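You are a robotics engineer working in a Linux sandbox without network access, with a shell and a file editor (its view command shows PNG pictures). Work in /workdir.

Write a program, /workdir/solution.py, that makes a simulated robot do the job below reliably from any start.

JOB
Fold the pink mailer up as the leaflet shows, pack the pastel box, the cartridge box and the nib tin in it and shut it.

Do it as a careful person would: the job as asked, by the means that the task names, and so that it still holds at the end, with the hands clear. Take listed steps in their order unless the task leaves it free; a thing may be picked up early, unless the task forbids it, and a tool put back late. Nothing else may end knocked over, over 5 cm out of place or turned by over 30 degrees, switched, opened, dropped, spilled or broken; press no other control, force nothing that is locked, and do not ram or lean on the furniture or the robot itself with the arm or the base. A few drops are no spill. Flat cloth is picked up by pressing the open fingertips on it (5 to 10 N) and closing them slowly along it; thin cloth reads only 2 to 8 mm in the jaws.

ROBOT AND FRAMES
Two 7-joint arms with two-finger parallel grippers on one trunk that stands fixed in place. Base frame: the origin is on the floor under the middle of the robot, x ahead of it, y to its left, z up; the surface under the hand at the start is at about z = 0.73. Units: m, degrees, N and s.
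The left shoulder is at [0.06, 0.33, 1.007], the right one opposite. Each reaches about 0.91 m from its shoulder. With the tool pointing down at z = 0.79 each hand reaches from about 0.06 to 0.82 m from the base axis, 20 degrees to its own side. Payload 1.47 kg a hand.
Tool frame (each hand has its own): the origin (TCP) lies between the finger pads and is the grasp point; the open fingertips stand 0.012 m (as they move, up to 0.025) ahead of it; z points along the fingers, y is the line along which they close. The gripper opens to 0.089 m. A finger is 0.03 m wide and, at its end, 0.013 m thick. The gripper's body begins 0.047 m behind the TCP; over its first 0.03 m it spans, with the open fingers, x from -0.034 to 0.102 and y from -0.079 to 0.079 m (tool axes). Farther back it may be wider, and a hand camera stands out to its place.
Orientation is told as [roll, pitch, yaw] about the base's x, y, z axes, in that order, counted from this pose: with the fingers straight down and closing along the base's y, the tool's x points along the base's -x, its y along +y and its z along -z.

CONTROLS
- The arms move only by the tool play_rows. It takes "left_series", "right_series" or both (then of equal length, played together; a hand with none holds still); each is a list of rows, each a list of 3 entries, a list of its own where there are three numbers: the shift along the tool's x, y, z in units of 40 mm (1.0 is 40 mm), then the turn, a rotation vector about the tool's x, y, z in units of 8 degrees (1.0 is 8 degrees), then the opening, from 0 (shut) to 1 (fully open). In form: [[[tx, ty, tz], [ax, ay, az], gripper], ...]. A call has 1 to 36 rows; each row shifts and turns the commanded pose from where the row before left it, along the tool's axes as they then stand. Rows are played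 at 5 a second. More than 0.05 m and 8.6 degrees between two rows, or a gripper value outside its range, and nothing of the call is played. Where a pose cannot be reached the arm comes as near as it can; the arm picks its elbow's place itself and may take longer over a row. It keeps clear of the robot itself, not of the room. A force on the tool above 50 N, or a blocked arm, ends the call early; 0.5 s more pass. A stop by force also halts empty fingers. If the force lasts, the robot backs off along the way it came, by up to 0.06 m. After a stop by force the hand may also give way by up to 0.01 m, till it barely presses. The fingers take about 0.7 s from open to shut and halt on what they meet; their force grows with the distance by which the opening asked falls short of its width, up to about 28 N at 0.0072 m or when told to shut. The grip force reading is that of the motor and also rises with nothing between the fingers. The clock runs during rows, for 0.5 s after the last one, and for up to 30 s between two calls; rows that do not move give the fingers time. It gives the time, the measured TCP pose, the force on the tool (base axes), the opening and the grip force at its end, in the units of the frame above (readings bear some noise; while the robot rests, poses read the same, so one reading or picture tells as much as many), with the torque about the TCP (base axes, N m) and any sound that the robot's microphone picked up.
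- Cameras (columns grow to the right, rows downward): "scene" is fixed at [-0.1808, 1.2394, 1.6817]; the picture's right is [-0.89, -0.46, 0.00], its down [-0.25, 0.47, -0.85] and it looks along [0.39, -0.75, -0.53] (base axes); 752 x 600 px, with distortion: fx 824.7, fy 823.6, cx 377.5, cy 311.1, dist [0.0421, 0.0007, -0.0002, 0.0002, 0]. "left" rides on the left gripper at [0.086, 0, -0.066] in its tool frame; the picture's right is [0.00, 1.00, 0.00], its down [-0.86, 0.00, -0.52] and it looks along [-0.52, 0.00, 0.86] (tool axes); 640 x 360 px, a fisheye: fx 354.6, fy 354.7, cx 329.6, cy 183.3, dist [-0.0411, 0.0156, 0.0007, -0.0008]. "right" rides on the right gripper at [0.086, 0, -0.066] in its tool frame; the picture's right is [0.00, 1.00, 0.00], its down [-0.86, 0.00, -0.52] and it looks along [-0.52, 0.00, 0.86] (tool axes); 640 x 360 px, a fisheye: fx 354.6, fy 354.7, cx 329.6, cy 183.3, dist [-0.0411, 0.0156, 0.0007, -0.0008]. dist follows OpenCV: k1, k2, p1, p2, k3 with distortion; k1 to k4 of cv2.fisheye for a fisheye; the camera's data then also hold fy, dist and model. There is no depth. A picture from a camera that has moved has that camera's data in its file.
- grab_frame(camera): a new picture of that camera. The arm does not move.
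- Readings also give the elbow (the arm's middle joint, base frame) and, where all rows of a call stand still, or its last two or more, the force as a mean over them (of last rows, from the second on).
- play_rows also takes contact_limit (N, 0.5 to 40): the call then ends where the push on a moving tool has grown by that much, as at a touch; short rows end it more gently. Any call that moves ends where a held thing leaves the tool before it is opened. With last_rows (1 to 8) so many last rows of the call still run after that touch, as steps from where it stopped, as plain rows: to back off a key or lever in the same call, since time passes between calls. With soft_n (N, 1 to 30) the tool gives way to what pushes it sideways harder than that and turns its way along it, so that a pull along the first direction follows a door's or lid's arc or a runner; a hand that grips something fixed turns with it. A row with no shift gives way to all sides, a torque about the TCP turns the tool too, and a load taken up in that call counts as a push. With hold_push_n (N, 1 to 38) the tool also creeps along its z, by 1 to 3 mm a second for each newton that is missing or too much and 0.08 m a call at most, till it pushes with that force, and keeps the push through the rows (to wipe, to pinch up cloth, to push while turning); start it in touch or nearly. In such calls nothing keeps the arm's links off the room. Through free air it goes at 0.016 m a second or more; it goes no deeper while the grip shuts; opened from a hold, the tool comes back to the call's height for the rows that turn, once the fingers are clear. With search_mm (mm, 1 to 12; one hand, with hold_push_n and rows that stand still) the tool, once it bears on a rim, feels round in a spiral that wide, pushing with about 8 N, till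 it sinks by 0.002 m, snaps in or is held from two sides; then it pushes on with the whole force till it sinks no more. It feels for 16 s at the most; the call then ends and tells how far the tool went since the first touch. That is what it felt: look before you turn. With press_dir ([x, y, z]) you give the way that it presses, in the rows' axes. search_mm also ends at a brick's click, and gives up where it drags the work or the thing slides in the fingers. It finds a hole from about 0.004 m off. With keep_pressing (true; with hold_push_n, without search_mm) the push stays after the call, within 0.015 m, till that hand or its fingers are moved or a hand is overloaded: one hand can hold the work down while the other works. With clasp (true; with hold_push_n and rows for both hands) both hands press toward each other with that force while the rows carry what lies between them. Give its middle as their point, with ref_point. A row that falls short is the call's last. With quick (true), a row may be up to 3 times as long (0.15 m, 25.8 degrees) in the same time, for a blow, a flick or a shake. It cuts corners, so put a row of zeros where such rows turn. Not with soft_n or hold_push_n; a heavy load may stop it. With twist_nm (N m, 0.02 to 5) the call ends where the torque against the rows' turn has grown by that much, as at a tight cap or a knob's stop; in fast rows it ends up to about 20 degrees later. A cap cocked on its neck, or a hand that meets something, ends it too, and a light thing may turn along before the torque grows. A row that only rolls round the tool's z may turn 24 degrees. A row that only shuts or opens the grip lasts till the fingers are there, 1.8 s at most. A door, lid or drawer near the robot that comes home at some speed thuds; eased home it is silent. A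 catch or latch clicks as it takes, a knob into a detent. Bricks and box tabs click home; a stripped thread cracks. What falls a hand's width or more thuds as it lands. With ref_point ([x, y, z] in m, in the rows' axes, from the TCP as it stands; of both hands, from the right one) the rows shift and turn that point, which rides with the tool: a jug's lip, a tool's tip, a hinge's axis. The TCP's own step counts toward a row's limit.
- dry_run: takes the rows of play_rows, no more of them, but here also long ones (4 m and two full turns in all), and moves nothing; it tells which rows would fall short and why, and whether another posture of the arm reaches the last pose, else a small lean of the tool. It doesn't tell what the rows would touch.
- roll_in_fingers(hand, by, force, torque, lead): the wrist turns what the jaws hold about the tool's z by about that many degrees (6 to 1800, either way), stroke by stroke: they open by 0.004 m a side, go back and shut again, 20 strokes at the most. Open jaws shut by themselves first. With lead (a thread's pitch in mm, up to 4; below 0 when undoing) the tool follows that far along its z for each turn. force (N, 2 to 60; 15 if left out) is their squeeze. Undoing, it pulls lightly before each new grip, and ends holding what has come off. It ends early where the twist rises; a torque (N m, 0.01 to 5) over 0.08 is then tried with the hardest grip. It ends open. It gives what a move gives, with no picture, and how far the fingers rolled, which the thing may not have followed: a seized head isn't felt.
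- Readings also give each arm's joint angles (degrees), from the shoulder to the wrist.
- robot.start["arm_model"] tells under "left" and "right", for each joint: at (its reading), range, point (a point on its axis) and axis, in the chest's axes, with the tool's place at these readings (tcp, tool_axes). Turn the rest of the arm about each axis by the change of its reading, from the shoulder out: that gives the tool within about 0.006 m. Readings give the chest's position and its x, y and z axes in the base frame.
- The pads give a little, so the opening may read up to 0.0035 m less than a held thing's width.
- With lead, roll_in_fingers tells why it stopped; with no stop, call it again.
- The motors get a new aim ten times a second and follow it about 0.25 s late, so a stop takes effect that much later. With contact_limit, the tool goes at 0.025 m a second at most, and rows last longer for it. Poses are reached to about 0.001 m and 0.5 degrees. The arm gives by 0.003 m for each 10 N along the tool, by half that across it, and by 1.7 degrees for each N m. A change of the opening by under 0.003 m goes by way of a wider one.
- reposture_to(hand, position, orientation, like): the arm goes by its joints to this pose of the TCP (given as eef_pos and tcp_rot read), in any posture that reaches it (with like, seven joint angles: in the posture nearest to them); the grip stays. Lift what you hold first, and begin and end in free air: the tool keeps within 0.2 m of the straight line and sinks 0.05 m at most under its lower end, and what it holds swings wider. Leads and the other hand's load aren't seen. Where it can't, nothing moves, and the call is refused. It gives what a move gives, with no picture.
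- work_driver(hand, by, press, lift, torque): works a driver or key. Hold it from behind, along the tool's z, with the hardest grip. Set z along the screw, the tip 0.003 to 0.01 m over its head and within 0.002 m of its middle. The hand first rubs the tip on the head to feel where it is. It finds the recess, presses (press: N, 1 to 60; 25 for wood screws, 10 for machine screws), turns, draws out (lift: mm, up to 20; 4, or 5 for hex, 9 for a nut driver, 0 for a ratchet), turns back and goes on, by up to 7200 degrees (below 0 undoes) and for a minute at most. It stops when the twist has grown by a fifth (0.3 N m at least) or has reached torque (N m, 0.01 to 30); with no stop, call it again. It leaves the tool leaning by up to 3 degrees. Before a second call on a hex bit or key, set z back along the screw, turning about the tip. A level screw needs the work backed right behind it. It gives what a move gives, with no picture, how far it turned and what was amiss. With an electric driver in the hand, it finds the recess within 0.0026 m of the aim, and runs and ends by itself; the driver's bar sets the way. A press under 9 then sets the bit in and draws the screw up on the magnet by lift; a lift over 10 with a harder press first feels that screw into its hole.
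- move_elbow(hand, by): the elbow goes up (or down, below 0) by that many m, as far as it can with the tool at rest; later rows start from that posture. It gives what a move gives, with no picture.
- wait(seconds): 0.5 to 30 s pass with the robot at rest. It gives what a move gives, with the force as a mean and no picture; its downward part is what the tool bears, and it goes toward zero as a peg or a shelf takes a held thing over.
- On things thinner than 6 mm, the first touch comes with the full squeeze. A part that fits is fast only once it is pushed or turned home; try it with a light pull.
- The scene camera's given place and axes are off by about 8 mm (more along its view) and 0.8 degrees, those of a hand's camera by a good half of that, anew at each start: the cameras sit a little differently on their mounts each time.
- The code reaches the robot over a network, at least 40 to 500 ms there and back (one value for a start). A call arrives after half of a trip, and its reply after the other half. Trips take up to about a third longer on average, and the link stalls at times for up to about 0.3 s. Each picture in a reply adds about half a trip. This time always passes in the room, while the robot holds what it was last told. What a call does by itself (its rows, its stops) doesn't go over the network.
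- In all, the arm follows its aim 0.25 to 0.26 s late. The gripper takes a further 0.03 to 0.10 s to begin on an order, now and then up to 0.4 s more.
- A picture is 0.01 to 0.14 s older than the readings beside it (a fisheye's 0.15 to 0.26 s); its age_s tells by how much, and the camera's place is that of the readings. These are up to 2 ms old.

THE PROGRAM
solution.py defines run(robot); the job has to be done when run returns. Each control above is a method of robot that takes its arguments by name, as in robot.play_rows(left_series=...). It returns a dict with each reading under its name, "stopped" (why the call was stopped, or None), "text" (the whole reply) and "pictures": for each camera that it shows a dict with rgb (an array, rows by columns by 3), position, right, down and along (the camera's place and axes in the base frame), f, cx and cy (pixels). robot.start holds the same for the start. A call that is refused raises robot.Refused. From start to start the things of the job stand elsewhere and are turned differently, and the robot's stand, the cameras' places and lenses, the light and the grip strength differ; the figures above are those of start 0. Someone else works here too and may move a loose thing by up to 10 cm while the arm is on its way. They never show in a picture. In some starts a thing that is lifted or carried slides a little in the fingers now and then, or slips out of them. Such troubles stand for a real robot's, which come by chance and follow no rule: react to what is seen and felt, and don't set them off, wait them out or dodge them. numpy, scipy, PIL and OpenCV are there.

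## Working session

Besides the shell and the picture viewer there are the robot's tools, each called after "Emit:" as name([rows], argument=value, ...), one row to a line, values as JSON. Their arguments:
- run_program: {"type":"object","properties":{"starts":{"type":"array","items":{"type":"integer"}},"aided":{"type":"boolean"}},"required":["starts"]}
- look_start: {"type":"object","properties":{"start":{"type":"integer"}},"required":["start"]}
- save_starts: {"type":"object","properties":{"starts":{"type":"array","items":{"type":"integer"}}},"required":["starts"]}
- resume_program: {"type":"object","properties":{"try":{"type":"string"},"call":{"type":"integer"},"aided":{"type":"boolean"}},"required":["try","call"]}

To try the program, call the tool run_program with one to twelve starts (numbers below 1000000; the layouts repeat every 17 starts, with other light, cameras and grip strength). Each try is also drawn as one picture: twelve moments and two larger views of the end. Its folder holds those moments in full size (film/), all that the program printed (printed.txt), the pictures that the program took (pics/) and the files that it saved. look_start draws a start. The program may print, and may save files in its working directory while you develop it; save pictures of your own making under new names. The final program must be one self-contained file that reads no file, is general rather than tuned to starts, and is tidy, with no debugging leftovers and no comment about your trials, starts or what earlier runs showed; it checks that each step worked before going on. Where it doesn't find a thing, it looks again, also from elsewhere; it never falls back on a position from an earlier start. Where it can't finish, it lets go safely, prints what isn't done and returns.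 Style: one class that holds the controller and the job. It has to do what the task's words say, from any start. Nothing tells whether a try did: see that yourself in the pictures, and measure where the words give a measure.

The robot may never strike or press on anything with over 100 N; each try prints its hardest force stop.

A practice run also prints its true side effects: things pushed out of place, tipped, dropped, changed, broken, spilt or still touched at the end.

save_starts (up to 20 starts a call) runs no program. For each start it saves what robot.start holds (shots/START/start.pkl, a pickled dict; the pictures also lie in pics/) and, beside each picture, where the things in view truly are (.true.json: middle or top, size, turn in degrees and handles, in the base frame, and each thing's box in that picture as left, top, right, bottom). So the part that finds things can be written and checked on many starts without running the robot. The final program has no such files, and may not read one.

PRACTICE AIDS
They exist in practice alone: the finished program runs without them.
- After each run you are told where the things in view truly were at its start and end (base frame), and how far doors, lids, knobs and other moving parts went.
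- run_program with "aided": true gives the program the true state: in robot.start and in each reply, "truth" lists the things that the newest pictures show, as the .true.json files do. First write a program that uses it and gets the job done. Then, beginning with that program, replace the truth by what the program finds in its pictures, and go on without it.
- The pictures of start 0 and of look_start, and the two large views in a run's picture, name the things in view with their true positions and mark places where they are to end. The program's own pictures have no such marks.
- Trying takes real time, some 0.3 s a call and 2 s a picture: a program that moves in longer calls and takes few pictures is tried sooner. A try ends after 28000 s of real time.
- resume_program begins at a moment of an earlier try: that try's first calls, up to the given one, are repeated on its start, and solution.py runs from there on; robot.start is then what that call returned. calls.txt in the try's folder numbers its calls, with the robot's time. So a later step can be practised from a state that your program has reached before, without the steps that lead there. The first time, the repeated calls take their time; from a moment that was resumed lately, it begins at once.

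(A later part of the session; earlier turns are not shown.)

```bash
cd /workdir && sed -n 1,620p job_v12.py
```

```text
import re
from collections import namedtuple
from contextlib import suppress
from itertools import product

import cv2
import numpy as np
from scipy import ndimage
from scipy.optimize import minimize
from scipy.spatial.transform import Rotation

Pose = namedtuple('Pose', 'p R gap step', defaults=(25,))
Frame = namedtuple('Frame', 'origin axes')
Picture = namedtuple('Picture', 'hand lens camera tint kind blush')

HANDS = ('left', 'right')
OTHER = {'left': 'right', 'right': 'left'}
SIDE = {'left': -1, 'right': 1}
SHOULDER = {'left': np.array([60., 330., 0.]), 'right': np.array([60., -330., 0.])}
UP = np.array([0., 0., 1.])
TOOL_DOWN = np.diag([-1., 1., -1.])
OPEN = 88.8
CARD = 2.6
LID_LEAN = 6

THINGS = {'pastel box': (78, 50, 18), 'cartridge box': (58, 40, 17), 'nib tin': (60, 36, 17)}

# The flat blank in mm: x to its right side, y toward its lid, from the middle of its floor.
# Each panel has its parent and its outline, which runs anticlockwise and begins with the crease.
PANELS = {
    'floor': (None, [(-88, -49), (88, -49), (88, 49), (-88, 49)]),
    'front wall': ('floor', [(85, -49), (-85, -49), (-85, -104), (-10, -104), (-7, -97), (0, -94), (7, -97), (10, -104),
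                             (85, -104)]),
    'back wall': ('floor', [(-85, 49), (85, 49), (85, 104), (-85, 104)]),
    'lid': ('back wall', [(-77.3, 104), (77.3, 104), (77.3, 198.5), (-77.3, 198.5)]),
    'tuck': ('lid', [(-73, 198.5), (73, 198.5), (73, 228), (70.5, 238), (63, 245.5), (53, 248), (-53, 248), (-63, 245.5),
                     (-70.5, 238), (-73, 228)]),
    'right front ear': ('front wall', [(85, -51.5), (85, -102), (106, -100.5), (130, -85), (130, -56), (126, -52)]),
    'right back ear': ('back wall', [(85, 102), (85, 51.5), (126, 52), (130, 56), (130, 85), (106, 100.5)]),
    'right outer wall': ('floor', [(88, 50), (88, -50), (143, -50), (143, 50)]),
    'right wall top': ('right outer wall', [(143, 46.5), (143, -46.5), (150, -46.5), (150, 46.5)]),
    'right inner wall': ('right wall top', [(150, 46.5), (150, -46.5), (203.5, -43), (203.5, -10), (205.5, -9), (205.5, 9),
                                            (203.5, 10), (203.5, 43)]),
    'right wing': ('lid', [(77.3, 192), (77.3, 107), (92, 110), (107, 124), (123.5, 148), (123.5, 177)])}
PANELS.update({name.replace('right', 'left'):
               (parent.replace('right', 'left'), [(-x, y) for x, y in ring[1::-1] + ring[:1:-1]])
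               for name, (parent, ring) in PANELS.items() if 'right' in name})
HALF_OUTLINE = [(85, -104), (85, -102), (106, -100.5), (130, -85), (130, -51), (143, -50), (150, -46.5), (203.5, -43),
                (203.5, 43), (150, 46.5), (143, 50), (130, 51), (130, 85), (106, 100.5), (85, 103), (77.3, 107),
                (92, 110), (107, 124), (123.5, 148), (123.5, 177), (77.3, 192), (73, 198.5), (73, 228), (67, 242),
                (53, 248)]
OUTLINE = np.array(HALF_OUTLINE + [(-x, y) for x, y in HALF_OUTLINE[::-1]])
# Where a finger can push the blank: x, y, the middle heading of the push and how far it may stray from that.
PINS = [(145, 57.3, 225, 45), (145, -57.3, 135, 45), (112, 108, 182, 42), (92.3, 198.8, 216, 36), (183, 51.5, 266, 10),
        (183, -51.5, 94, 10), (45, -110.8, 90, 10), (30, 254.8, 270, 10), (218.5, 28, 180, 10), (218.5, -28, 180, 10)]
BALANCE = 49j
GYRATION = 122
CELL = 4
MAP_CORNER = 100 - 800j
MAP_SHAPE = (250, 400)
MAP = MAP_CORNER + CELL * (np.arange(MAP_SHAPE[0])[:, None] + 0.5 + 1j * (np.arange(MAP_SHAPE[1]) + 0.5))


def require(condition, trouble):
    if not condition:
        raise RuntimeError(trouble)


def vec(*values):
    return np.array(values, float)


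def cos(angle):
    return np.cos(np.radians(angle))


def sin(angle):
    return np.sin(np.radians(angle))


def heading(angle):
    return vec(cos(angle), sin(angle), 0)


def azimuth(v):
    return np.degrees(np.arctan2(v[1], v[0]))


def wrap(angle):
    return (angle + 180) % 360 - 180


def flat(v):
    """A point or direction as a complex number in the table's plane."""
    return complex(v[0], v[1])


def turn(axis, angle):
    return Rotation.from_rotvec(np.asarray(axis, float) * angle, degrees=True).as_matrix()


def rotvec(R):
    return Rotation.from_matrix(R).as_rotvec(degrees=True)


def ahead(gap):
    """How far the fingertips stand ahead of the TCP at this opening."""
    return np.sqrt(55 ** 2 - (gap / 2 - 8.9) ** 2) - 29.85


def tip(pose):
    return pose.p + pose.R[:, 2] * ahead(pose.gap)


def shifted(pose, by, step=25):
    return Pose(pose.p + by, pose.R, pose.gap, step)


def point(frame, *local):
    return frame.origin + frame.axes @ vec(*local)


def inner(frame, x, y, angle):
    """A frame that stands at (x, y) of another, turned by the angle."""
    return Frame(point(frame, x, y, 0), frame.axes @ turn(UP, angle))


def stance(frame, spot, camera, lean=(0, 0), gap=0, part=(0, 0), step=25):
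    """The pose that puts a part of the fingertips (an offset from their middle) on a spot of the frame.

    camera is the heading of the camera's side, lean how far the wrist leans toward the frame's x and y.
    """
    side, up = frame.axes @ heading(camera), frame.axes[:, 2]
    tilt = turn(np.cross(up, frame.axes @ vec(*lean, 0)), 1)
    R = tilt @ np.stack([side, np.cross(side, up), -up], 1)
    return Pose(point(frame, *spot) - tilt @ frame.axes @ vec(*part, 0) - R[:, 2] * ahead(gap), R, gap, step)


def swung(pose, hinge, angle, step=25):
    """The pose carried round a crease: the frame's y axis, turning from its x toward its z."""
    spin, pivot = turn(np.cross(hinge.axes[:, 0], hinge.axes[:, 2]), angle), point(hinge, 0, 0, CARD / 2)
    return Pose(pivot + spin @ (pose.p - pivot), spin @ pose.R, pose.gap, step)


def on_flap(angle, length, depth):
    """Where an upright finger's inner edge stands to hold a flap at this angle, reaching so deep past its end."""
    reach = (length * cos(angle), length * sin(angle) - depth) if angle < 90 else \
        ((length - depth) * cos(angle), (length - depth) * sin(angle))
    return reach[0] + CARD / 2 * sin(angle), 0, reach[1] + CARD / 2 * (1 - cos(angle))


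def along_outline(corners, spacing):
    """Evenly spaced points round a polygon, as complex numbers."""
    ring = np.r_[corners, corners[:1]] @ (1, 1j)
    run = np.r_[0, np.cumsum(abs(np.diff(ring)))]
    return np.interp(np.arange(0, run[-1], spacing), run, ring)


def footprint(frame, outline, margin=0):
    """The cells of the map that an outline in this frame covers, or comes within the margin of."""
    cells = (flat(frame.origin) + flat(frame.axes[:, 0]) * (outline @ (1, 1j)) - MAP_CORNER) / CELL
    mask = cv2.fillPoly(np.zeros(MAP_SHAPE, np.uint8), [np.c_[cells.imag, cells.real].astype(np.int32)], 1)
    return distances(mask > 0) <= margin


def sample_map(chart, spots):
    cells = (np.asarray(spots) - MAP_CORNER) / CELL
    return chart[np.clip(cells.real.astype(int), 0, MAP_SHAPE[0] - 1), np.clip(cells.imag.astype(int), 0, MAP_SHAPE[1] - 1)]


def distances(mask):
    return CELL * ndimage.distance_transform_edt(~mask)


def base_of(name):
    return vec((1, 1), (1, -1), (-1, -1), (-1, 1)) * THINGS[name][:2] / 2


def edge_marks(spacing):
    """Points along all panels' edges: each one's panel, its place and the edge's direction."""
    marks = []
    for number, (_, ring) in enumerate(PANELS.values()):
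        for a, b in zip(ring, ring[1:] + ring[:1]):
            edge = vec(*b, 0) - vec(*a, 0)
            count = max(1, round(np.linalg.norm(edge) / spacing))
            marks += [(number, vec(*a, 0) + edge * (k + 0.5) / count, edge / np.linalg.norm(edge)) for k in range(count)]
    return [np.array(column) for column in zip(*marks)]


MARK_PANEL, MARK_PLACE, MARK_WAY = edge_marks(5)


def panel_frames(box, folds):
    """The origins and axes that carry the flat panels to their places, for these angles of the creases."""
    frames = {None: Frame(point(box, 0, 0, CARD / 2), box.axes)}
    for name, (parent, ring) in PANELS.items():
        start, crease = vec(*ring[0], 0), vec(*ring[1], 0) - vec(*ring[0], 0)
        frames[name] = frames[parent]
        if folds.get(name):
            spin = turn(crease / np.linalg.norm(crease), folds[name])
            frames[name] = Frame(point(frames[parent], *(start - spin @ start)), frames[parent].axes @ spin)
    return Frame(*(np.array(column[1:]) for column in zip(*frames.values())))


def project(picture, mount, points):
    """The pixels of points in a hand's fisheye, whose mount is off by this shift and turn."""
    f, fy, cx, cy, dist = picture.lens
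    seen = ((points - picture.camera.origin) @ picture.camera.axes - mount[:3]) @ turn(mount[3:], 1)
    radius = np.hypot(seen[..., 0], seen[..., 1]) + 1e-9
    angle = np.arctan2(radius, seen[..., 2])
    angle *= np.polyval([*dist[::-1], 1], np.minimum(angle, 1.4) ** 2)
    return seen[..., :2] * (angle / radius)[..., None] * (f, fy) + (cx, cy)


def mark_pixels(picture, mount, frames, ahead_by=0):
    """Where the edge marks show, each on the face turned to the camera, and which face that is."""
    facing = np.sign(((picture.camera.origin - frames.origin) * frames.axes[:, :, 2]).sum(1))[MARK_PANEL]
    places = MARK_PLACE + ahead_by * MARK_WAY + np.outer(facing, UP * CARD / 2)
    return project(picture, mount, frames.origin[MARK_PANEL] + np.einsum('nij,nj->ni', frames.axes[MARK_PANEL], places)), facing


def silhouette(picture, pixels):
    mask = np.zeros(picture.kind.shape, np.uint8)
    for number in range(len(PANELS)):
        cv2.fillPoly(mask, [np.round(8 * pixels[MARK_PANEL == number]).astype(np.int32)], 1, shift=3)
    return mask


def sample(image, pixels, order=0):
    return ndimage.map_coordinates(image, [pixels[..., 1], pixels[..., 0]], order=order)


def match_edges(picture, mount, frames, reach):
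    """Pairs marks on the mailer's silhouette with steps from pink to wood: gives the marks, normals and pixels."""
    pixels, facing = mark_pixels(picture, mount, frames)
    way = mark_pixels(picture, mount, frames, 1)[0] - pixels
    normals = way[:, ::-1] * (-1, 1) * (facing / np.linalg.norm(way, axis=1))[:, None]
    mask = silhouette(picture, pixels)
    marks = np.flatnonzero(sum(sample(mask, pixels + k * normals) for k in (2.5, 4, 6)) == 0)
    offsets = np.arange(-reach - 6, reach + 7)
    lines = pixels[marks, None] + offsets[:, None] * normals[marks, None]
    kind, blush = sample(picture.kind, lines), sample(picture.blush, lines, 1)
    slope = np.maximum(0, np.roll(blush, 1, 1) - np.roll(blush, -1, 1))
    step = (np.roll(kind, 3, 1) > 0) & (np.roll(kind, -5, 1) < 0) & (abs(offsets) <= reach)
    merit = step * slope * (1 - 0.5 * (offsets / reach) ** 2)
    around = slope ** 2 * (abs(offsets - offsets[merit.argmax(1), None]) <= 2)
    found = merit.max(1, initial=0) > 0
    marks, shift = marks[found], around[found] @ offsets / around[found].sum(1)
    return marks, normals[marks], pixels[marks] + shift[:, None] * normals[marks]


def coloured(picture, name, glare):
    """The pixels that have a thing's colour; with glare, also the whitish ones that adjoin them."""
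    red, blue, light = np.moveaxis(picture.tint, -1, 0)
    mask = {'pastel box': (blue > 0.45) & (red < -0.26) & (light > -1.2),
            'cartridge box': (red > -0.33) & ((blue < -0.28) | (red < -0.11) & (blue < 0.2) & (light > 0.3)) & (red < 0.05),
            'nib tin': (red < -0.44) & (blue < 0.27) & (light > -1)}[name]
    if glare:
        mask = ndimage.binary_dilation(mask, iterations=30, mask=(red < -0.09) & (light > -0.4))
    return cv2.morphologyEx(mask.astype(np.uint8), cv2.MORPH_CLOSE, np.ones((5, 5), np.uint8))


def pushes():
    """Each push of the blank: the finger's spot, its way in, the push's direction and the blank's turn per mm."""
    found = []
    for x, y, middle, spread in PINS:
        for angle in np.linspace(middle - spread, middle + spread, 2 * (spread // 10) + 1):
            push = np.array([complex(x, y), complex(cos(middle), sin(middle)), complex(cos(angle), sin(angle))])
            found += [push, -push.conj()]
    spot, inward, direction = np.array(found).T
    return spot, inward, direction, ((spot - BALANCE).conj() * direction).imag / GYRATION ** 2


def pushed(middle, yaw, direction, curve, length):
    """Where a push leaves the blank's middle of balance, and its yaw in radians."""
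    swing = curve * length
    return middle + direction * np.exp(1j * (yaw + swing / 2)) * length * np.sinc(swing / 2 / np.pi), yaw + swing


class MailerJob:
    def __init__(self, robot):
        self.robot = robot
        self.reply = robot.start
        self.aim = {hand: self.measured(hand) for hand in HANDS}
        self.table = Frame(vec(0, 0, 730), np.eye(3))
        self.wood = {}
        self.mount = {hand: np.zeros(6) for hand in HANDS}
        self.box = None
        self.folds = {}
        self.things = {}
        self.parked = set()
        self.busy = set()
        self.load = {}
        self.clicks = 0

    # Controller

    def measured(self, hand):
        R = Rotation.from_euler('xyz', self.reply[hand + '_tcp_rot'], degrees=True).as_matrix() @ TOOL_DOWN
        return Pose(1000 * vec(*self.reply[hand + '_eef_pos']), R, 1000 * self.reply[hand + '_finger_gap'])

    def force(self, hand):
        return vec(*self.reply.get(hand + '_mean force', self.reply[hand + '_contact_force']))

    def route(self, hand, poses, swing=6):
        """One pose a row, from the present aim through the given poses."""
        path = [self.aim[hand]]
        for goal in poses:
            start = path[-1]
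            spin = rotvec(start.R.T @ goal.R)
            rows = max(np.linalg.norm(goal.p - start.p) / goal.step, np.linalg.norm(spin) / swing)
            rows = max(1, int(np.ceil(rows - 1e-3)))
            path += [Pose(start.p + (goal.p - start.p) * k / rows, start.R @ turn(spin, k / rows), goal.gap, goal.step)
                     for k in range(1, rows + 1)]
        return path[1:]

    def rows(self, hand, path):
        return [[(a.R.T @ (b.p - a.p) / 40).tolist(), (rotvec(a.R.T @ b.R) / 8).tolist(),
                 float(np.clip(b.gap / OPEN, 0, 1))] for a, b in zip([self.aim[hand]] + path, path)]

    def slacken(self, *hands):
        """After a stop the robot aims at the poses where the hands are."""
        for hand in hands:
            self.aim[hand] = self.measured(hand)._replace(gap=self.aim[hand].gap)

    def send(self, hand, path, **options):
        """Plays the rows; gives why they ended early, if they did."""
        self.reply = self.robot.play_rows(**{hand + '_series': self.rows(hand, path)}, **options)
        self.clicks += 'click' in self.reply['text']
        self.aim[hand] = path[-1]
        if self.reply['stopped']:
            self.slacken(*HANDS)
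        elif 'short by' in self.reply['text']:
            self.slacken(hand)
            return 'out of reach'
        return self.reply['stopped']

    def move(self, hand, *poses, swing=6, rest=0, **options):
        """Moves through the poses; gives None, or why the hand did not get there.
< truncated lines 340-367 >
...m's natural posture."""
        outward = azimuth(pose.p - SHOULDER[hand])
        like = [SIDE[hand] * outward, 10, 0, 120, 0, 50, -SIDE[hand] * wrap(azimuth(pose.R[:, 0]) - outward)]
        angles = Rotation.from_matrix(pose.R @ TOOL_DOWN).as_euler('xyz', degrees=True)
        pose = pose._replace(gap=self.aim[hand].gap)
        with suppress(self.robot.Refused):
            self.reply = self.robot.reposture_to(hand=hand, position=(pose.p / 1000).tolist(),
                                                 orientation=angles.tolist(), like=like)
            self.aim[hand] = pose
            if not self.reply['stopped'] and np.linalg.norm(self.measured(hand).p - pose.p) < 10:
                return
            self.slacken(*HANDS)
        self.move(hand, pose)

    def upright(self, hand, pose, height):
        axis = np.cross(pose.R[:, 2], -UP)
        R = turn(axis / max(np.linalg.norm(axis), 1e-9), np.degrees(np.arccos(min(1, -pose.R[2, 2])))) @ pose.R
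        spot = tip(pose)
        spot[2] = max(spot[2], self.table.origin[2] + height)
        reach = (spot - SHOULDER[hand]) * (1, 1, 0)
        spot -= reach * max(0, 1 - (700 - max(0, spot[2] - 830) / 3) / np.linalg.norm(reach))
        return Pose(spot + UP * ahead(pose.gap), R, pose.gap, 50)

    def fly(self, hand, goal, height, later=0, rest=0):
        """Rises to the height, turns the way that the wrist allows, crosses over and eases down to the goal."""
        a, b = self.upright(hand, self.aim[hand], height), self.upright(hand, goal, height)
        out_a, out_b = azimuth(a.p - SHOULDER[hand]), azimuth(b.p - SHOULDER[hand])
        twist = -SIDE[hand] * self.reply[hand + '_joint angles'][6]
        twist += wrap(azimuth(a.R[:, 0]) - out_a - twist)
        spin = wrap(azimuth(b.R[:, 0]) + later - out_b) - later - twist + wrap(out_b - out_a)
        rows = int(max(1, np.ceil(abs(spin) / 22), np.ceil(np.linalg.norm(b.p - a.p) / 50)))
        across = [Pose(a.p + (b.p - a.p) * k / rows, turn(UP, spin * k / rows) @ a.R, goal.gap, 50)
                  for k in range(1, rows + 1)]
        drop = tip(b)[2] - tip(goal)[2]
        down = [shifted(goal, UP * rise, 45) for rise in (drop, 70, 40, 20, 7, 0) if rise <= drop + 1e-6]
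        return self.move(hand, a, a, *across, *down, swing=22.5, rest=rest, quick=True)

    def splay(self, hand):
        """How far the upper arm has rolled from its natural posture; far from it, joints run out of range."""
        return abs(self.reply[hand + '_joint angles'][2])

    def make_way(self, hand):
        """Takes an idle hand far to its own side, where the arm also has room to swing back into its natural posture."""
        rest = stance(self.table, (400, -430 * SIDE[hand], 280), -90 * SIDE[hand], gap=OPEN)
        if hand not in self.busy:
            if np.linalg.norm(self.aim[hand].p - rest.p) > 20:
                self.fly(hand, rest, 280)
            if self.splay(hand) > 24:
                self.home(hand, rest)

    def limber(self, hand, limit=45):
        if self.splay(hand) > limit:
            self.make_way(hand)

    def trim(self, hand, pose):
        """Stands truly at a pose in free air; gives the offset of the aim that this takes."""
        offset = np.zeros(3)
        for _ in range(3):
            self.move(hand, shifted(pose, offset, pose.step), rest=1)
            miss = pose.p - self.measured(hand).p
            if np.linalg.norm(miss) < 1.2:
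                break
            offset += np.clip(miss, -5, 5)
        return offset

    def land(self, hand, pose, sink):
        """The poses that set the fingers down gently and push them in by sink, without a sideways thrust."""
        back = heading(azimuth(SHOULDER[hand] - pose.p))
        return [shifted(pose, 5 * UP, 8), shifted(pose, -2 * UP, 2), shifted(pose, (0.3 * back - UP) * sink, 2.5)]

    def hold(self, hand, pose, height, push=28):
        """Pins the card to the table with the shut fingers."""
        self.busy.add(hand)
        self.fly(hand, shifted(pose, -100 * pose.R[:, 2]), height)
        self.move(hand, shifted(pose, -20 * pose.R[:, 2], 20), *self.land(hand, pose, 5), rest=1)
        for tries in range(6):
            felt = self.force(hand)
            if tries > 1 and abs(felt[2] - push) < 5:
                break
            more = vec(felt[0] / 4, felt[1] / 4, (felt[2] - push) / 3)
            self.move(hand, shifted(self.aim[hand], np.clip(more, -6, 6), 2.5), rest=1)

    def dwell(self, seconds):
        """A crease takes its set only if it is held for a while."""
        self.reply = self.robot.wait(seconds=seconds)

    def press(self, hand, toward, newtons, give=0.4, most=12):
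        """Moves on toward something till it pushes back with this force; tells whether it does."""
        for _ in range(6):
            missing = newtons + self.force(hand) @ toward
            if abs(missing) < np.clip(0.2 * newtons, 1, 3):
                return True
            more = np.clip(missing * give, -3, min(3, most))
            most -= more
            if abs(more) < 0.2 or self.move(hand, shifted(self.aim[hand], toward * more, 1.5), rest=2):
                break
        return False

    # Seeing

    def picture(self, hand):
        return self.develop(hand, self.robot.grab_frame(camera=hand)['pictures'][hand])

    def develop(self, hand, shot):
        """Tells each pixel's tint against the table's wood, and whether it is pink (1), wood (-1) or neither."""
        rgb = shot['rgb'].astype(np.float32) + 4
        red, green, blue = np.moveaxis(np.log(cv2.GaussianBlur(rgb, (0, 0), 0.8)), -1, 0)
        tint = np.dstack([red - green, blue - green, green])
        if hand not in self.wood:
            self.wood[hand] = np.median(tint[(red - blue > 0.35) & (green - blue > 0.12) & (red - green > 0.08)], 0)
        tint -= self.wood[hand]
        lit = tint[..., 2] > -1.1
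        pink = lit & (abs(tint[..., 0] - 0.15) < 0.25) & (abs(tint[..., 1] - 0.39) < 0.19)
        wood = lit & (abs(tint[..., 0] - 0.03) < 0.14) & (abs(tint[..., 1]) < 0.18)
        camera = Frame(1000 * vec(*shot['position']), np.c_[shot['right'], shot['down'], shot['along']])
        return Picture(hand, [shot[key] for key in ('f', 'fy', 'cx', 'cy', 'dist')], camera, tint,
                       pink.astype(np.int8) - wood, rgb[..., 2] - rgb[..., 1] * np.exp(self.wood[hand][1]))

    def from_above(self, picture, image, height=0):
        """An image of the picture's size, laid out on the map of the table."""
        spots = np.dstack([MAP.real, MAP.imag, np.full(MAP_SHAPE, self.table.origin[2] + height)])
        return sample(image, project(picture, self.mount[picture.hand], spots))

    def agreement(self, pictures, box, folds):
        """How many more pink pixels than wood pixels the mailer would cover."""
        frames = panel_frames(box, folds)
        return sum(int(p.kind[silhouette(p, mark_pixels(p, self.mount[p.hand], frames)[0]) > 0].sum()) for p in pictures)

    def search(self, pictures, guesses):
        """The mailer's rough place: the best that a climb from any of the guesses (x, y, yaw) leads to."""
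        def climb(guess, rounds):
            return minimize(lambda place: -self.agreement(pictures, inner(self.table, *place), self.folds), guess,
                            method='Nelder-Mead', options={'maxfev': rounds, 'xatol': 1, 'fatol': 50, 'initial_simplex':
                                                           guess + np.r_[np.zeros((1, 3)), np.diag([30, 30, 12])]})
        best = min((climb(vec(*guess), 45) for guess in guesses), key=lambda result: result.fun)
        return inner(self.table, *climb(best.x, 120).x)

    def fit(self, sittings, slack=None, calibrate=False):
        """Fits the mailer's edges to pictures; gives the share of found edges that agree, and its place's doubt in mm.

        Each sitting is a rough place and the pictures taken of it there; the last one tells where it is now.
        slack holds how many degrees each crease may be off. With calibrate, the cameras' mounts are fitted too.
        """
        slack = slack or {}
        places = [(*box.origin[:2], azimuth(box.axes[:, 0])) for box, _ in sittings]
        state = np.r_[self.mount['left'], self.mount['right'], [self.folds.get(name, 0) for name in slack], np.ravel(places)]
        expected = np.r_[np.zeros(12), state[12:]]
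        spread = np.r_[([4] * 3 + [0.45] * 3) * 2, list(slack.values()), [15, 15, 6] * len(places)]
        free = np.arange(0 if calibrate else 12, len(state))

        def views(state):
            folds = {**self.folds, **dict(zip(slack, state[12:]))}
            for place, (_, pictures) in zip(state[12 + len(slack):].reshape(-1, 3), sittings):
                frames = panel_frames(inner(self.table, *place), folds)
                yield from ((p, state[:12].reshape(2, 6)[HANDS.index(p.hand)], frames) for p in pictures)

        def misses(state):
            return np.concatenate([((mark_pixels(*view)[0][marks] - pixels) * normals).sum(1)
                                   for view, (marks, normals, pixels) in zip(views(state), matches)])
        for reach in (18, 14, 10, 7, 5, 4, 4):
            matches = [match_edges(*view, reach) for view in views(state)]
            miss = misses(state)
            slopes = np.stack([misses(state + 0.1 * (np.arange(len(state)) == k)) - miss for k in free], 1) / 0.1
            step = np.zeros(len(free))
            for _ in range(4):
                weight = 1 / (1 + ((miss + slopes @ step) * 5 / reach) ** 2)
                doubt = np.linalg.inv((slopes.T * weight) @ slopes + np.diag(spread[free] ** -2.))
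                step = -doubt @ ((slopes.T * weight) @ miss + ((state - expected) / spread ** 2)[free])
            state[free] += step
        self.mount = dict(zip(HANDS, state[:12].reshape(2, 6)))
        self.folds.update(zip(slack, state[12:]))
        self.box = inner(self.table, *state[-3:])
        self.debug = state, matches, misses(state), np.sqrt(np.diag(doubt))
        matches = [match_edges(*view, 14) for view in views(state)]
        miss = misses(state)
        return (abs(miss) < 2).sum() / (len(miss) + 1), np.sqrt(np.diag(doubt)[-3:] @ (1, 1, 2))

    def find_thing(self, pictures, name, likeness=0.75, rise=0):
        """A thing's frame on the table, from the coloured patch that is most like its silhouette; None if none is."""
        size = vec(*THINGS[name])
        corners = np.array([(x, y, z) for x, y in base_of(name) for z in (rise, rise + size[2])])
        best = likeness, None
        for picture, glare in product(pictures, (False, True)):
            labels = cv2.connectedComponents(coloured(picture, name, glare))[1]
            spread = self.from_above(picture, labels, size[2])
            for label in np.flatnonzero(abs(np.bincount(spread.ravel()) * CELL ** 2 / size[0] / size[1] - 1.35) < 0.7):
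                if glare and coloured(picture, name, False)[labels == label].mean() < 0.25:
                    continue
                hull = cv2.convexHull(np.argwhere(labels == label)[:, ::-1].astype(np.float32))
                middle = MAP[spread == label].mean()

                def unlikeness(place):
                    frame = inner(self.table, *place)
                    pixels = project(picture, self.mount[picture.hand], frame.origin + corners @ frame.axes.T)
                    outline = cv2.convexHull(pixels.astype(np.float32))
                    shared = cv2.intersectConvexConvex(hull, outline)[0]
                    return -shared / (cv2.contourArea(hull) + cv2.contourArea(outline) - shared)
                guess = min((vec(middle.real, middle.imag, yaw) for yaw in range(0, 180, 10)), key=unlikeness)
                result = minimize(unlikeness, guess, method='Nelder-Mead', options={
                    'xatol': 0.1, 'initial_simplex': guess + np.r_[np.zeros((1, 3)), np.diag([4, 4, 6])]})
                self.debug_all.append((-result.fun, result.x)) if hasattr(self, 'debug_all') else None
                if -result.fun > best[0]:
                    best = -result.fun, inner(self.table, *result.x)
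        self.debug = best[0]
        return best[1]

    def snap(self, hand, pose, height):
        """Takes a picture from this pose, with the fingers open and the hand at rest."""
        self.fly(hand, pose._replace(gap=OPEN), height, rest=2)
        return self.picture(hand)

    def circle(self, middle, height):
        """Three pairs of pictures of the table round a spot, each pair with the hands turned another way."""
        pairs = []
        for along, camera in ((-170, 180), (0, 90), (70, 0)):
            for hand in HANDS:
                spot = (np.clip(middle.real + along, 310, 570), middle.imag - 175 * SIDE[hand], height)
                self.limber(hand, 40)
                self.fly(hand, stance(self.table, spot, -SIDE[hand] * camera, gap=OPEN), height, rest=2)
            pairs.append([self.picture(hand) for hand in HANDS])
        return pairs

    def find_blank(self, pictures):
        """The flat blank's rough place: the pink patch that lies in the table's plane, so that all pictures agree on it."""
        votes = sum(self.from_above(p, p.kind) for p in pictures)
        labels, count = ndimage.label(votes > 1)
        require(count, 'the mailer is not to be seen')
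        middle = MAP[labels == 1 + np.bincount(labels.ravel(), votes.ravel() ** 2)[1:].argmax()].mean()
        origins = {yaw: middle - BALANCE * flat(heading(yaw)) for yaw in range(0, 360, 45)}
        return self.search(pictures, [(origin.real, origin.imag, yaw) for yaw, origin in origins.items()])

    def calibrate(self, middle, height):
        """Finds the flat blank, and by it how the cameras truly sit on the hands; gives the pictures."""
        for _ in range(3):
            pairs = self.circle(middle, height)
            guess = self.find_blank(pairs[0] + pairs[1])
            sittings = [(self.search(pair, [(*guess.origin[:2], azimuth(guess.axes[:, 0]))]), pair) for pair in pairs]
            share, doubt = self.fit(sittings, calibrate=True)
            if share > 0.8 and doubt < 2:
                return sum(pairs, [])
            self.mount = {hand: np.zeros(6) for hand in HANDS}
            middle, height = (middle + flat(guess.origin)) / 2, 300
        raise RuntimeError('the flat mailer was not found')

    def bare_table(self, pictures, height):
        """The cells of the map where most pictures show wood or the blank at this height."""
        blank, votes = footprint(self.box, OUTLINE, 40), 0
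        for picture in pictures:
            dark = ndimage.label(picture.tint[..., 2] < -0.8)[0]
            fingers = ndimage.binary_dilation(np.isin(dark, dark[-1][dark[-1] > 0]), iterations=4)
            kind = self.from_above(picture, picture.kind, height)
            votes += self.from_above(picture, ~fingers, height) * np.where((kind < 0) | (kind > 0) & blank, 1, -1)
        return votes > 0
```

```bash
cd /workdir && sed -n 336,370p job_v12.py; echo ......; sed -n 620,960p job_v12.py
```

```text
        return self.reply['stopped']

    def move(self, hand, *poses, swing=6, rest=0, **options):
        """Moves through the poses; gives None, or why the hand did not get there.

        Any stop slackens both hands, so a holding hand then takes up its aim again. The move goes on where card only slid
        off a finger, and once after a jolt from a loose thing.
        """
        path, jolts = self.route(hand, poses, swing), 0
        path += [path[-1]] * rest
        for _ in range(12):
            holding = self.aim[OTHER[hand]]
            trouble = self.send(hand, path[:36], **options)
            stopped, text = self.reply['stopped'], self.reply['text']
            if stopped and OTHER[hand] in self.busy:
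                self.send(OTHER[hand], self.route(OTHER[hand], [self.aim[OTHER[hand]]] * 5 + [holding._replace(step=4)]))
            if hand in self.load and abs(self.measured(hand).gap - self.load[hand]) > 6:
                del self.load[hand]
                return 'dropped'
            row = re.search(r'row (\d+).*(left the tool|after the stop\);)', text) if stopped else None
            jolts += bool(row) and row[2] != 'left the tool'
            if row and jolts < 2:
                remaining = path[min(int(row[1]), len(path)) - 1:]
                path = self.route(hand, [remaining[0]._replace(step=min(8, remaining[0].step))], swing) + remaining[1:]
            elif stopped or len(path) <= 36:
                return trouble
            else:
                path = self.route(hand, path[36:], swing)
        return 'stopped again and again'

    def home(self, hand, pose):
        """Goes to a pose in free air by the joints, in the arm's natural posture."""
        outward = azimuth(pose.p - SHOULDER[hand])
        like = [SIDE[hand] * outward, 10, 0, 120, 0, 50, -SIDE[hand] * wrap(azimuth(pose.R[:, 0]) - outward)]
        angles = Rotation.from_matrix(pose.R @ TOOL_DOWN).as_euler('xyz', degrees=True)
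......

    def survey(self):
        """Finds the blank and the things, the table's front edge and all that stands in the way on it."""
        pictures = self.calibrate(500 - 65j, 300)
        for name in THINGS:
            self.things[name] = self.find_thing(pictures, name) or self.seek(name)
        table = ndimage.binary_opening(self.bare_table(pictures, 0), np.ones((4, 4)))
        self.edge = np.median(MAP.real[table.argmax(0), 0][abs(MAP.imag[0] + 65) < 300]) - CELL / 2
        free = self.bare_table(pictures, 8) | (MAP.real < self.edge + 24) | footprint(self.box, OUTLINE)
        for name, frame in self.things.items():
            free |= footprint(frame, base_of(name), 16)
        self.blocked = ndimage.binary_opening(~free, np.ones((3, 3)))

    def seek(self, name, near=None):
        """Looks for a thing near where it was, and then all over the table."""
        spots = [] if near is None else [('left', near)]
        spots += [(hand, complex(x, -y * SIDE[hand])) for hand in HANDS for y in (100, 340) for x in (400, 620)]
        for hand, spot in spots:
            if hand in self.busy:
                continue
            frame = self.find_thing([self.overlook(hand, spot)], name)
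            if frame:
                return frame
        raise RuntimeError(f'the {name} was not found')

    def overlook(self, hand, spot, height=280):
        """A picture of the table round a spot, from high on the hand's own side."""
        reach = spot - 90j * SIDE[hand] - flat(SHOULDER[hand])
        spot = flat(SHOULDER[hand]) + reach * np.clip(abs(reach), 300, 590) / abs(reach)
        self.make_way(OTHER[hand])
        self.limber(hand)
        return self.snap(hand, stance(self.table, (spot.real, spot.imag, height), -90 * SIDE[hand]), height)

    def locate(self, hand, creases=(), y=-70):
        """Looks at the mailer from beside it: measures these creases and corrects its place."""
        self.limber(hand, 55)
        for lift in (0, 60, 110):
            pose = stance(self.half(hand), (140 + lift / 3, y, 185 + lift), y / 2)
            pictures = [self.snap(hand, pose, 110)]
            guess, known = self.box, dict(self.folds)
            for name in creases:
                self.folds[name] = max(self.folds[name] + np.arange(-120, 16, 5), key=lambda angle: self.agreement(
                    pictures, guess, {**self.folds, name: max(angle, -20)}) - 4 * abs(angle - self.folds[name]))
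            if lift:
                guess = self.search(pictures, [(*guess.origin[:2], azimuth(guess.axes[:, 0]))])
            share, doubt = self.fit([(guess, pictures)], {name: 8 for name in self.folds})
            if share > 0.7 and doubt < 2.5:
                self.folds = {**known, **{name: self.folds[name] for name in creases}}
                return
            self.box, self.folds = guess, known
        raise RuntimeError('the mailer was lost from sight')

    # Carrying the things

    def grip_pose(self, frame, size, grip, gap, rise=0, step=25):
        """The jaws across a thing's upper part; grip is their place along it and their lean along and across it."""
        along, lean, roll = grip
        height = max(size[2] - 8, 3 + 15 * sin(abs(lean)) + (size[1] / 2 + 20) * sin(abs(roll)))
        return stance(frame, (along, 0, height + rise), 0, (lean, roll), gap, step=step)

    def strain(self, hand, pose):
        """By how much a pose at the table overtaxes the arm or crowds the room, roughly in mm."""
        wrist = flat(tip(pose) - 295 * pose.R[:, 2] - SHOULDER[hand])
        twist = wrap(azimuth(pose.R[:, 0]) - np.angle(wrist, True))
        lens = flat(pose.p + pose.R @ (100, 0, -70))
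        crowded = 40 - self.clearance(np.array(lens)) if lens.real > pose.p[0] + 30 else 0
        return sum(max(0, excess) for excess in (abs(wrist) - 685, 270 - abs(wrist), 2 * (abs(twist) - 150), crowded))

    def reckon_room(self, without=None):
        blocked = self.blocked.copy()
        for name, frame in self.things.items():
            if name != without:
                blocked |= footprint(frame, base_of(name))
        self.room = np.where(blocked, CELL - distances(~blocked), distances(blocked))

    def parking(self, name, hand):
        """How well each cell of the map suits for a thing to wait in while the mailer is folded: 0 at best."""
        self.reckon_room(name)
        margins = [self.clearance(MAP + 30) - 46, self.clearance(MAP - 30) - 46, self.room - 60, MAP.real - self.edge - 80,
                   distances(footprint(self.box, OUTLINE)) - 70, sample_map(distances(self.blocked), MAP - 100j) - 30]
        for arm in {'left', hand}:
            reach = abs(MAP - 40j - flat(SHOULDER[arm]))
            margins += [685 - reach, reach - 320]
        apart = np.minimum(abs(MAP - self.site), abs(MAP - self.bench)) - 295
        return np.minimum(0, np.min(margins, 0)) + np.minimum(0, apart) * (1 if hand == 'left' else 0.02)

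    def packing_grip(self, name):
        """The thing's frame, turned the better way for the grip by which it is packed, that grip and its strain."""
        size = THINGS[name]
        grip = size[0] / 2 - 20, 12, 0
        return min(((frame, grip, self.strain('left', self.grip_pose(frame, size, grip, OPEN)))
                    for frame in (inner(self.things[name], 0, 0, flip) for flip in (0, 180))), key=lambda option: option[2])

    def plan_parking(self, name):
        """The hand, the frames from and to, and the grip that move a thing out of the way with the least strain."""
        size, options = THINGS[name], []
        for hand in HANDS:
            merit = self.parking(name, hand) - 0.01 * abs(MAP - flat(self.things[name].origin))
            spot = MAP.ravel()[merit.argmax()]
            for flip, yaw, lean, roll in product((0, 180), (-90, 90), (0, 12, -12, 22, -22, 30, -30), (0, 8, -8)):
                ends = inner(self.things[name], 0, 0, flip), inner(self.table, spot.real, spot.imag, yaw)
                cost = sum(self.strain(hand, self.grip_pose(end, size, (0, lean, roll), OPEN)) for end in ends)
                options.append((cost + 0.3 * abs(lean) + 2 * abs(roll) + 50 * (hand == 'right'), hand, *ends, (0, lean, roll)))
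        return min(options, key=lambda option: option[0])[1:]

    def pick(self, hand, name, frame, grip, height):
        """Looks at a thing from close above and grips it; tells whether it is in the fingers."""
        size = THINGS[name]
        above = self.grip_pose(frame, size, (grip[0], 0, 0), OPEN, 105)
        if self.strain(hand, above) > 0:
            above = self.grip_pose(frame, size, grip, OPEN, 105)
        seen = self.find_thing([self.snap(hand, above, height)], name)
        self.things[name] = seen or self.seek(name, flat(frame.origin))
        twist = wrap(2 * (azimuth(self.things[name].axes[:, 0]) - azimuth(frame.axes[:, 0]))) / 2
        if not seen or np.linalg.norm(seen.origin - frame.origin) > 20 or abs(twist) > 15:
            return False
        frame = Frame(seen.origin, frame.axes @ turn(UP, twist))
        self.move(hand, self.grip_pose(frame, size, grip, size[1] + 22, 60), self.grip_pose(frame, size, grip, size[1] + 22, 20))
        if not self.move(hand, self.grip_pose(frame, size, grip, size[1] + 22, step=5), contact_limit=8):
            self.move(hand, *(self.grip_pose(frame, size, grip, size[1] + slack) for slack in (8, -12)), rest=3)
            self.load[hand] = size[1]
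            self.move(hand, shifted(self.aim[hand], 8 * UP, 8), shifted(self.aim[hand], 40 * UP, 16))
            if hand in self.load:
                return True
        self.move(hand, shifted(self.aim[hand]._replace(gap=size[1] + 22), 60 * UP, 15))
        return False

    def set_down(self, hand, frame, size, grip, rise, slide=0):
        """Lowers the held thing to this height, slides it sideways and opens the fingers.

        Where it meets a neighbour on the way down, it feels for room to either side.
        """
        def held(aside, rise, step=4):
            return shifted(self.grip_pose(inner(frame, 0, aside, 0), size, grip, size[1] - 12, rise), offset, step)
        offset = self.trim(hand, self.grip_pose(frame, size, grip, size[1] - 12, 22))
        for aside in (0, -2.5, 2.5, -5):
            if aside:
                self.move(hand, shifted(self.aim[hand], 4 * UP, 4), held(aside, 22), rest=1)
            if not self.move(hand, held(aside, rise), contact_limit=6) or rise < 10:
                if slide:
                    self.move(hand, held(slide, rise, 3), held(slide, rise), held(slide - 1, rise))
                break
        self.load.pop(hand, None)
        loose = self.aim[hand]._replace(gap=size[1] + 6)
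        self.move(hand, loose, loose, loose, shifted(loose, -14 * loose.R[:, 2], 8))

    def clear_site(self):
        """Moves each thing that lies in the way, or lies badly for packing, to where it can wait."""
        for _ in range(12):
            astray = [name for name, frame in self.things.items()
                      if name not in self.parked and (sample_map(self.parking(name, 'left'), flat(frame.origin)) < -8
                                                      or self.packing_grip(name)[2] > 10)]
            if not astray:
                return
            self.park(max(astray, key=lambda name: self.things[name].origin[0]))
        raise RuntimeError('the things could not be cleared out of the way')

    def park(self, name):
        hand, start, goal, grip = self.plan_parking(name)
        size = THINGS[name]
        self.make_way(OTHER[hand])
        if self.pick(hand, name, start, grip, 120):
            if not self.fly(hand, self.grip_pose(goal, size, grip, size[1] - 12, 22), 90):
                self.set_down(hand, goal, size, grip, 0.5 + abs(grip[2]) / 3)
            seen = self.find_thing([self.snap(hand, self.grip_pose(goal, size, (0, 0, 0), OPEN, 110), 100)], name)
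            self.things[name] = seen or self.seek(name, (flat(start.origin) + flat(goal.origin)) / 2)
            if hand == 'left' and np.linalg.norm(self.things[name].origin - goal.origin) < 15:
                self.parked.add(name)

    def stow(self, name, grip, x, rise, slide):
        """Carries the held thing in under the tuck, and sets it down at x."""
        size = THINGS[name]

        def place(x, front):
            return Frame(point(self.box, x, front + size[0] / 2, CARD), self.box.axes @ turn(UP, -90))

        def held(x, front, rise):
            return self.grip_pose(place(x, front), size, grip, size[1] - 12, rise, 20)
        lane = -44 - size[0] / 2
        if not (self.fly('left', held(-235, lane + 14, 75), 90) or
                self.move('left', held(-140, lane, 75), held(x, lane, 75), held(x, -47, 70), held(x, -46, 32), held(x, -35, 22))):
            self.set_down('left', place(x, -35), size, grip, rise, slide)
        self.leave_box()

    def leave_box(self):
        x, y, z = (tip(self.aim['left']) - self.box.origin) @ self.box.axes
        if abs(x) < 160 and abs(y) < 100:
            self.move('left', *(stance(self.box, spot, -90, (0, -12), self.aim['left'].gap)
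                                for spot in ((x, min(y, -25), max(z, 45)), (x, -35, max(z, 80)), (x, -80, 110))))

    def packed_at(self, name):
        """Looks down into the mailer; gives a thing's middle in the mailer's frame, or None if it is not in there."""
        self.steady_box()
        for x, likeness in ((0, 0.78), (-45, 0.6)):
            frame = self.find_thing([self.snap('left', stance(self.box, (x, 10, 205), -90), 205)], name, likeness, CARD)
            if frame:
                middle = (frame.origin - self.box.origin) @ self.box.axes
                return middle if all(abs(middle[:2]) < (66, 36)) else None
        return None

    def drag_back(self, name, x, by):
        """Drags a packed thing by its top, away from the front wall."""
        def finger(rise, step):
            return stance(self.box, (x, -38, CARD + THINGS[name][2] + rise), -90, (0, -12), 0, (0, -15), step)
        self.fly('left', finger(90, 25), 200)
        self.move('left', finger(14, 20), finger(3, 5), rest=1)
        self.press('left', -UP, 4, most=9)
        self.move('left', shifted(self.aim['left'], (by + 1) * self.box.axes[:, 1], 3), rest=2)
        self.move('left', shifted(self.aim['left'], 10 * UP, 5))
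        self.leave_box()

    # Placing the blank

    def leaflet_foot(self):
        """A frame on the foot of what stands behind the blank, x pointing into it, and the blank's outline in that frame."""
        rim = flat(self.box.origin) + flat(self.box.axes[:, 0]) * along_outline(OUTLINE, 4)
        corner = rim[rim.real.argmax()]
        behind = self.blocked & (MAP.real > corner.real - 70) | (MAP.real > corner.real + 100)
        border = MAP[behind.argmax(0), range(MAP_SHAPE[1])][abs(MAP.imag[0] - corner.imag) < 140]
        clear, yaw = max((np.percentile(((border - corner) / flat(heading(yaw))).real, 20), yaw) for yaw in range(-9, 10))
        foot = corner + clear * flat(heading(yaw))
        return inner(self.table, foot.real, foot.imag, yaw), (rim - foot) / flat(heading(yaw))

    def free_blank(self, foot, rim):
        """Pins the blank and eases the leaflet back off its caught corner.

        Where the leaflet has gone as far as it may, the pinning finger drags both forward for another stroke.
        """
        y, way = rim.imag[rim.real > rim.real.max() - 6].mean(), foot.axes[:, 0]
        back = heading(azimuth((SHOULDER['left'] - point(foot, -260, y, 0)) @ foot.axes))
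        lean = np.interp(abs(flat(point(foot, 0, y, 0) - SHOULDER['right'])), (720, 820), (28, 42))

        def on_board(x, step):
            return stance(foot, (x + 30, y, 40), 0, (-lean, -20), part=(15, 0), step=step)
        self.make_way('right')
        self.hold('left', stance(foot, (-260, y, CARD), azimuth(back), 24 * back[:2], 4, 15 * back[:2]), 110, 36)
        self.fly('right', shifted(on_board(-50, 25), 25 * UP), 150)
        x, felt = -16, []
        self.move('right', on_board(x, 10), rest=2)
        for _ in range(200):
            felt.append(-self.force('right') @ way)
            if max(felt) > 8 and max(felt[-5:]) < 5:
                break
            x += np.clip((15 - felt[-1]) / 3, -1, 2.5 if max(felt) < 3 else 1.2)
            if x > 36:
                x = 4
                self.move('right', on_board(x - 4, 5))
                for _ in range(8):
                    self.move('left', shifted(self.aim['left'], -8 * way, 1.5), rest=2)
                    self.press('left', -UP, 38)
                felt = []
            self.move('right', on_board(x, 2), rest=7)
            self.press('left', -UP, 38)
        self.move('right', shifted(self.aim['right'], 40 * (UP - way), 10))
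        self.make_way('right')
        self.let_go('left')

    def choose_site(self):
        """The front wall is to overhang the table's edge; the side flaps need finger room there and farther in."""
        self.room = distances(self.blocked)
        near, far = self.edge + 80, max(480, self.edge + 80)
        rim = -1j * along_outline(OUTLINE, 16)
        swept = np.concatenate([near + rim] + [x + rim[rim.real < 105] for x in np.linspace(near, far, 4)])
        y = max(range(-260, 160, 4), key=lambda y: min(46, self.clearance(swept + 1j * y).min()) - 0.02 * abs(y + 25))
        self.site, self.bench = complex(near + BALANCE.imag, y), complex(far, y)

    def place_blank(self):
        """Pushes the blank to the site, with a look after each push."""
        for _ in range(24):
            self.reckon_room()
            if self.misplacement(*self.balance()) < 14:
                return
            push = self.plan_push()
            require(push, 'no push brings the blank to the front of the table')
            self.make_way(OTHER[push[0]])
            self.push_blank(*push)
            self.track_blank()
        raise RuntimeError('the blank did not come to the front of the table')

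    def track_blank(self):
        middle = self.balance()[0]
        hand = min(HANDS, key=lambda hand: abs(middle - flat(SHOULDER[hand])))
        pictures = [self.overlook(hand, middle)]
        share, doubt = self.fit([(self.search(pictures, [(*self.box.origin[:2], azimuth(self.box.axes[:, 0]))]), pictures)])
        if share < 0.8 or doubt > 2:
            self.calibrate(500 - 65j, 300)

    def clearance(self, spots):
        """How far spots of the table (complex numbers) are from things that must not be touched."""
        return sample_map(self.room, spots)

    def misplacement(self, middle, yaw):
        return np.hypot(abs(middle - self.site), 200 * np.angle(np.exp(1j * (yaw + np.pi / 2))))

    def balance(self):
        return complex(*point(self.box, 0, BALANCE.imag, 0)[:2]), np.radians(azimuth(self.box.axes[:, 0]))

    def plan_push(self):
        """The first push (hand, number, length) of a short series that brings the blank to the work site."""
        spot, inward, direction, curve = (v[None, :, None] for v in pushes())
        lengths = vec(0, 8, 16, 28, 44, 62, 82, 104, 128, 154, 182)
        rim = along_outline(OUTLINE, 24) - BALANCE
        middle, yaw = (np.array([v]) for v in self.balance())
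        first, best = None, (np.inf, None)
        for depth in range(1, 8):
            middles, yaws = pushed(middle[:, None, None], yaw[:, None, None], direction, curve, lengths)
            spin = np.exp(1j * yaws)
            finger = middles + spin * (spot - BALANCE - 14 * inward * (lengths == 0))
            room = self.clearance(middles[..., None] + spin[..., None] * rim).min(-1)
            free = (room >= np.minimum(room[..., :1], 14)) & (middles.real > self.edge + 70)
            free &= (self.clearance(finger) > 30) & (finger.real > max(self.edge, 240))
            reach = [abs(finger - complex(*SHOULDER[hand][:2])) for hand in HANDS]
            able = [np.logical_and.accumulate(free & (r > 240) & (r < 750), -1) for r in reach]
            cost = np.where((able[0] | able[1]) & (lengths > 0), self.misplacement(middles, yaws), np.inf).ravel()
            order = np.argsort(cost)[:np.isfinite(cost).sum()]
            if not len(order):
                break
            middles, yaws = middles.ravel()[order], yaws.ravel()[order]
            grain = max(6, min(30, cost[order[0]] / 4))
            cells = np.round(np.c_[middles.real, middles.imag, 150 * yaws] / grain)
            keep = np.sort(np.unique(cells, axis=0, return_index=True)[1])[:70]
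            parent, number, length = np.unravel_index(order[keep], finger.shape)
            if first is None:
                left = able[0] & (~able[1] | (reach[0] < reach[1]))
                first = np.c_[~left[parent, number, length], number, lengths[length]]
            else:
                first = first[parent]
            middle, yaw = middles[keep], yaws[keep]
            score = max(cost[order[0]], 8) + 6 * depth
            if score < best[0]:
                best = score, first[0]
            if cost[order[0]] < 12:
                break
        return None if best[1] is None else (HANDS[int(best[1][0])], int(best[1][1]), best[1][2])

    def push_blank(self, hand, number, length):
        spot, inward, direction, curve = (v[number] for v in pushes())
        middles, yaws = pushed(*self.balance(), direction, curve, np.linspace(0, length, int(length // 30) + 2))
        track = middles + np.exp(1j * yaws) * (spot - BALANCE)
        track = np.r_[track[0] - 14 * inward * np.exp(1j * yaws[0]), track]
        half = len(track) // 2
```

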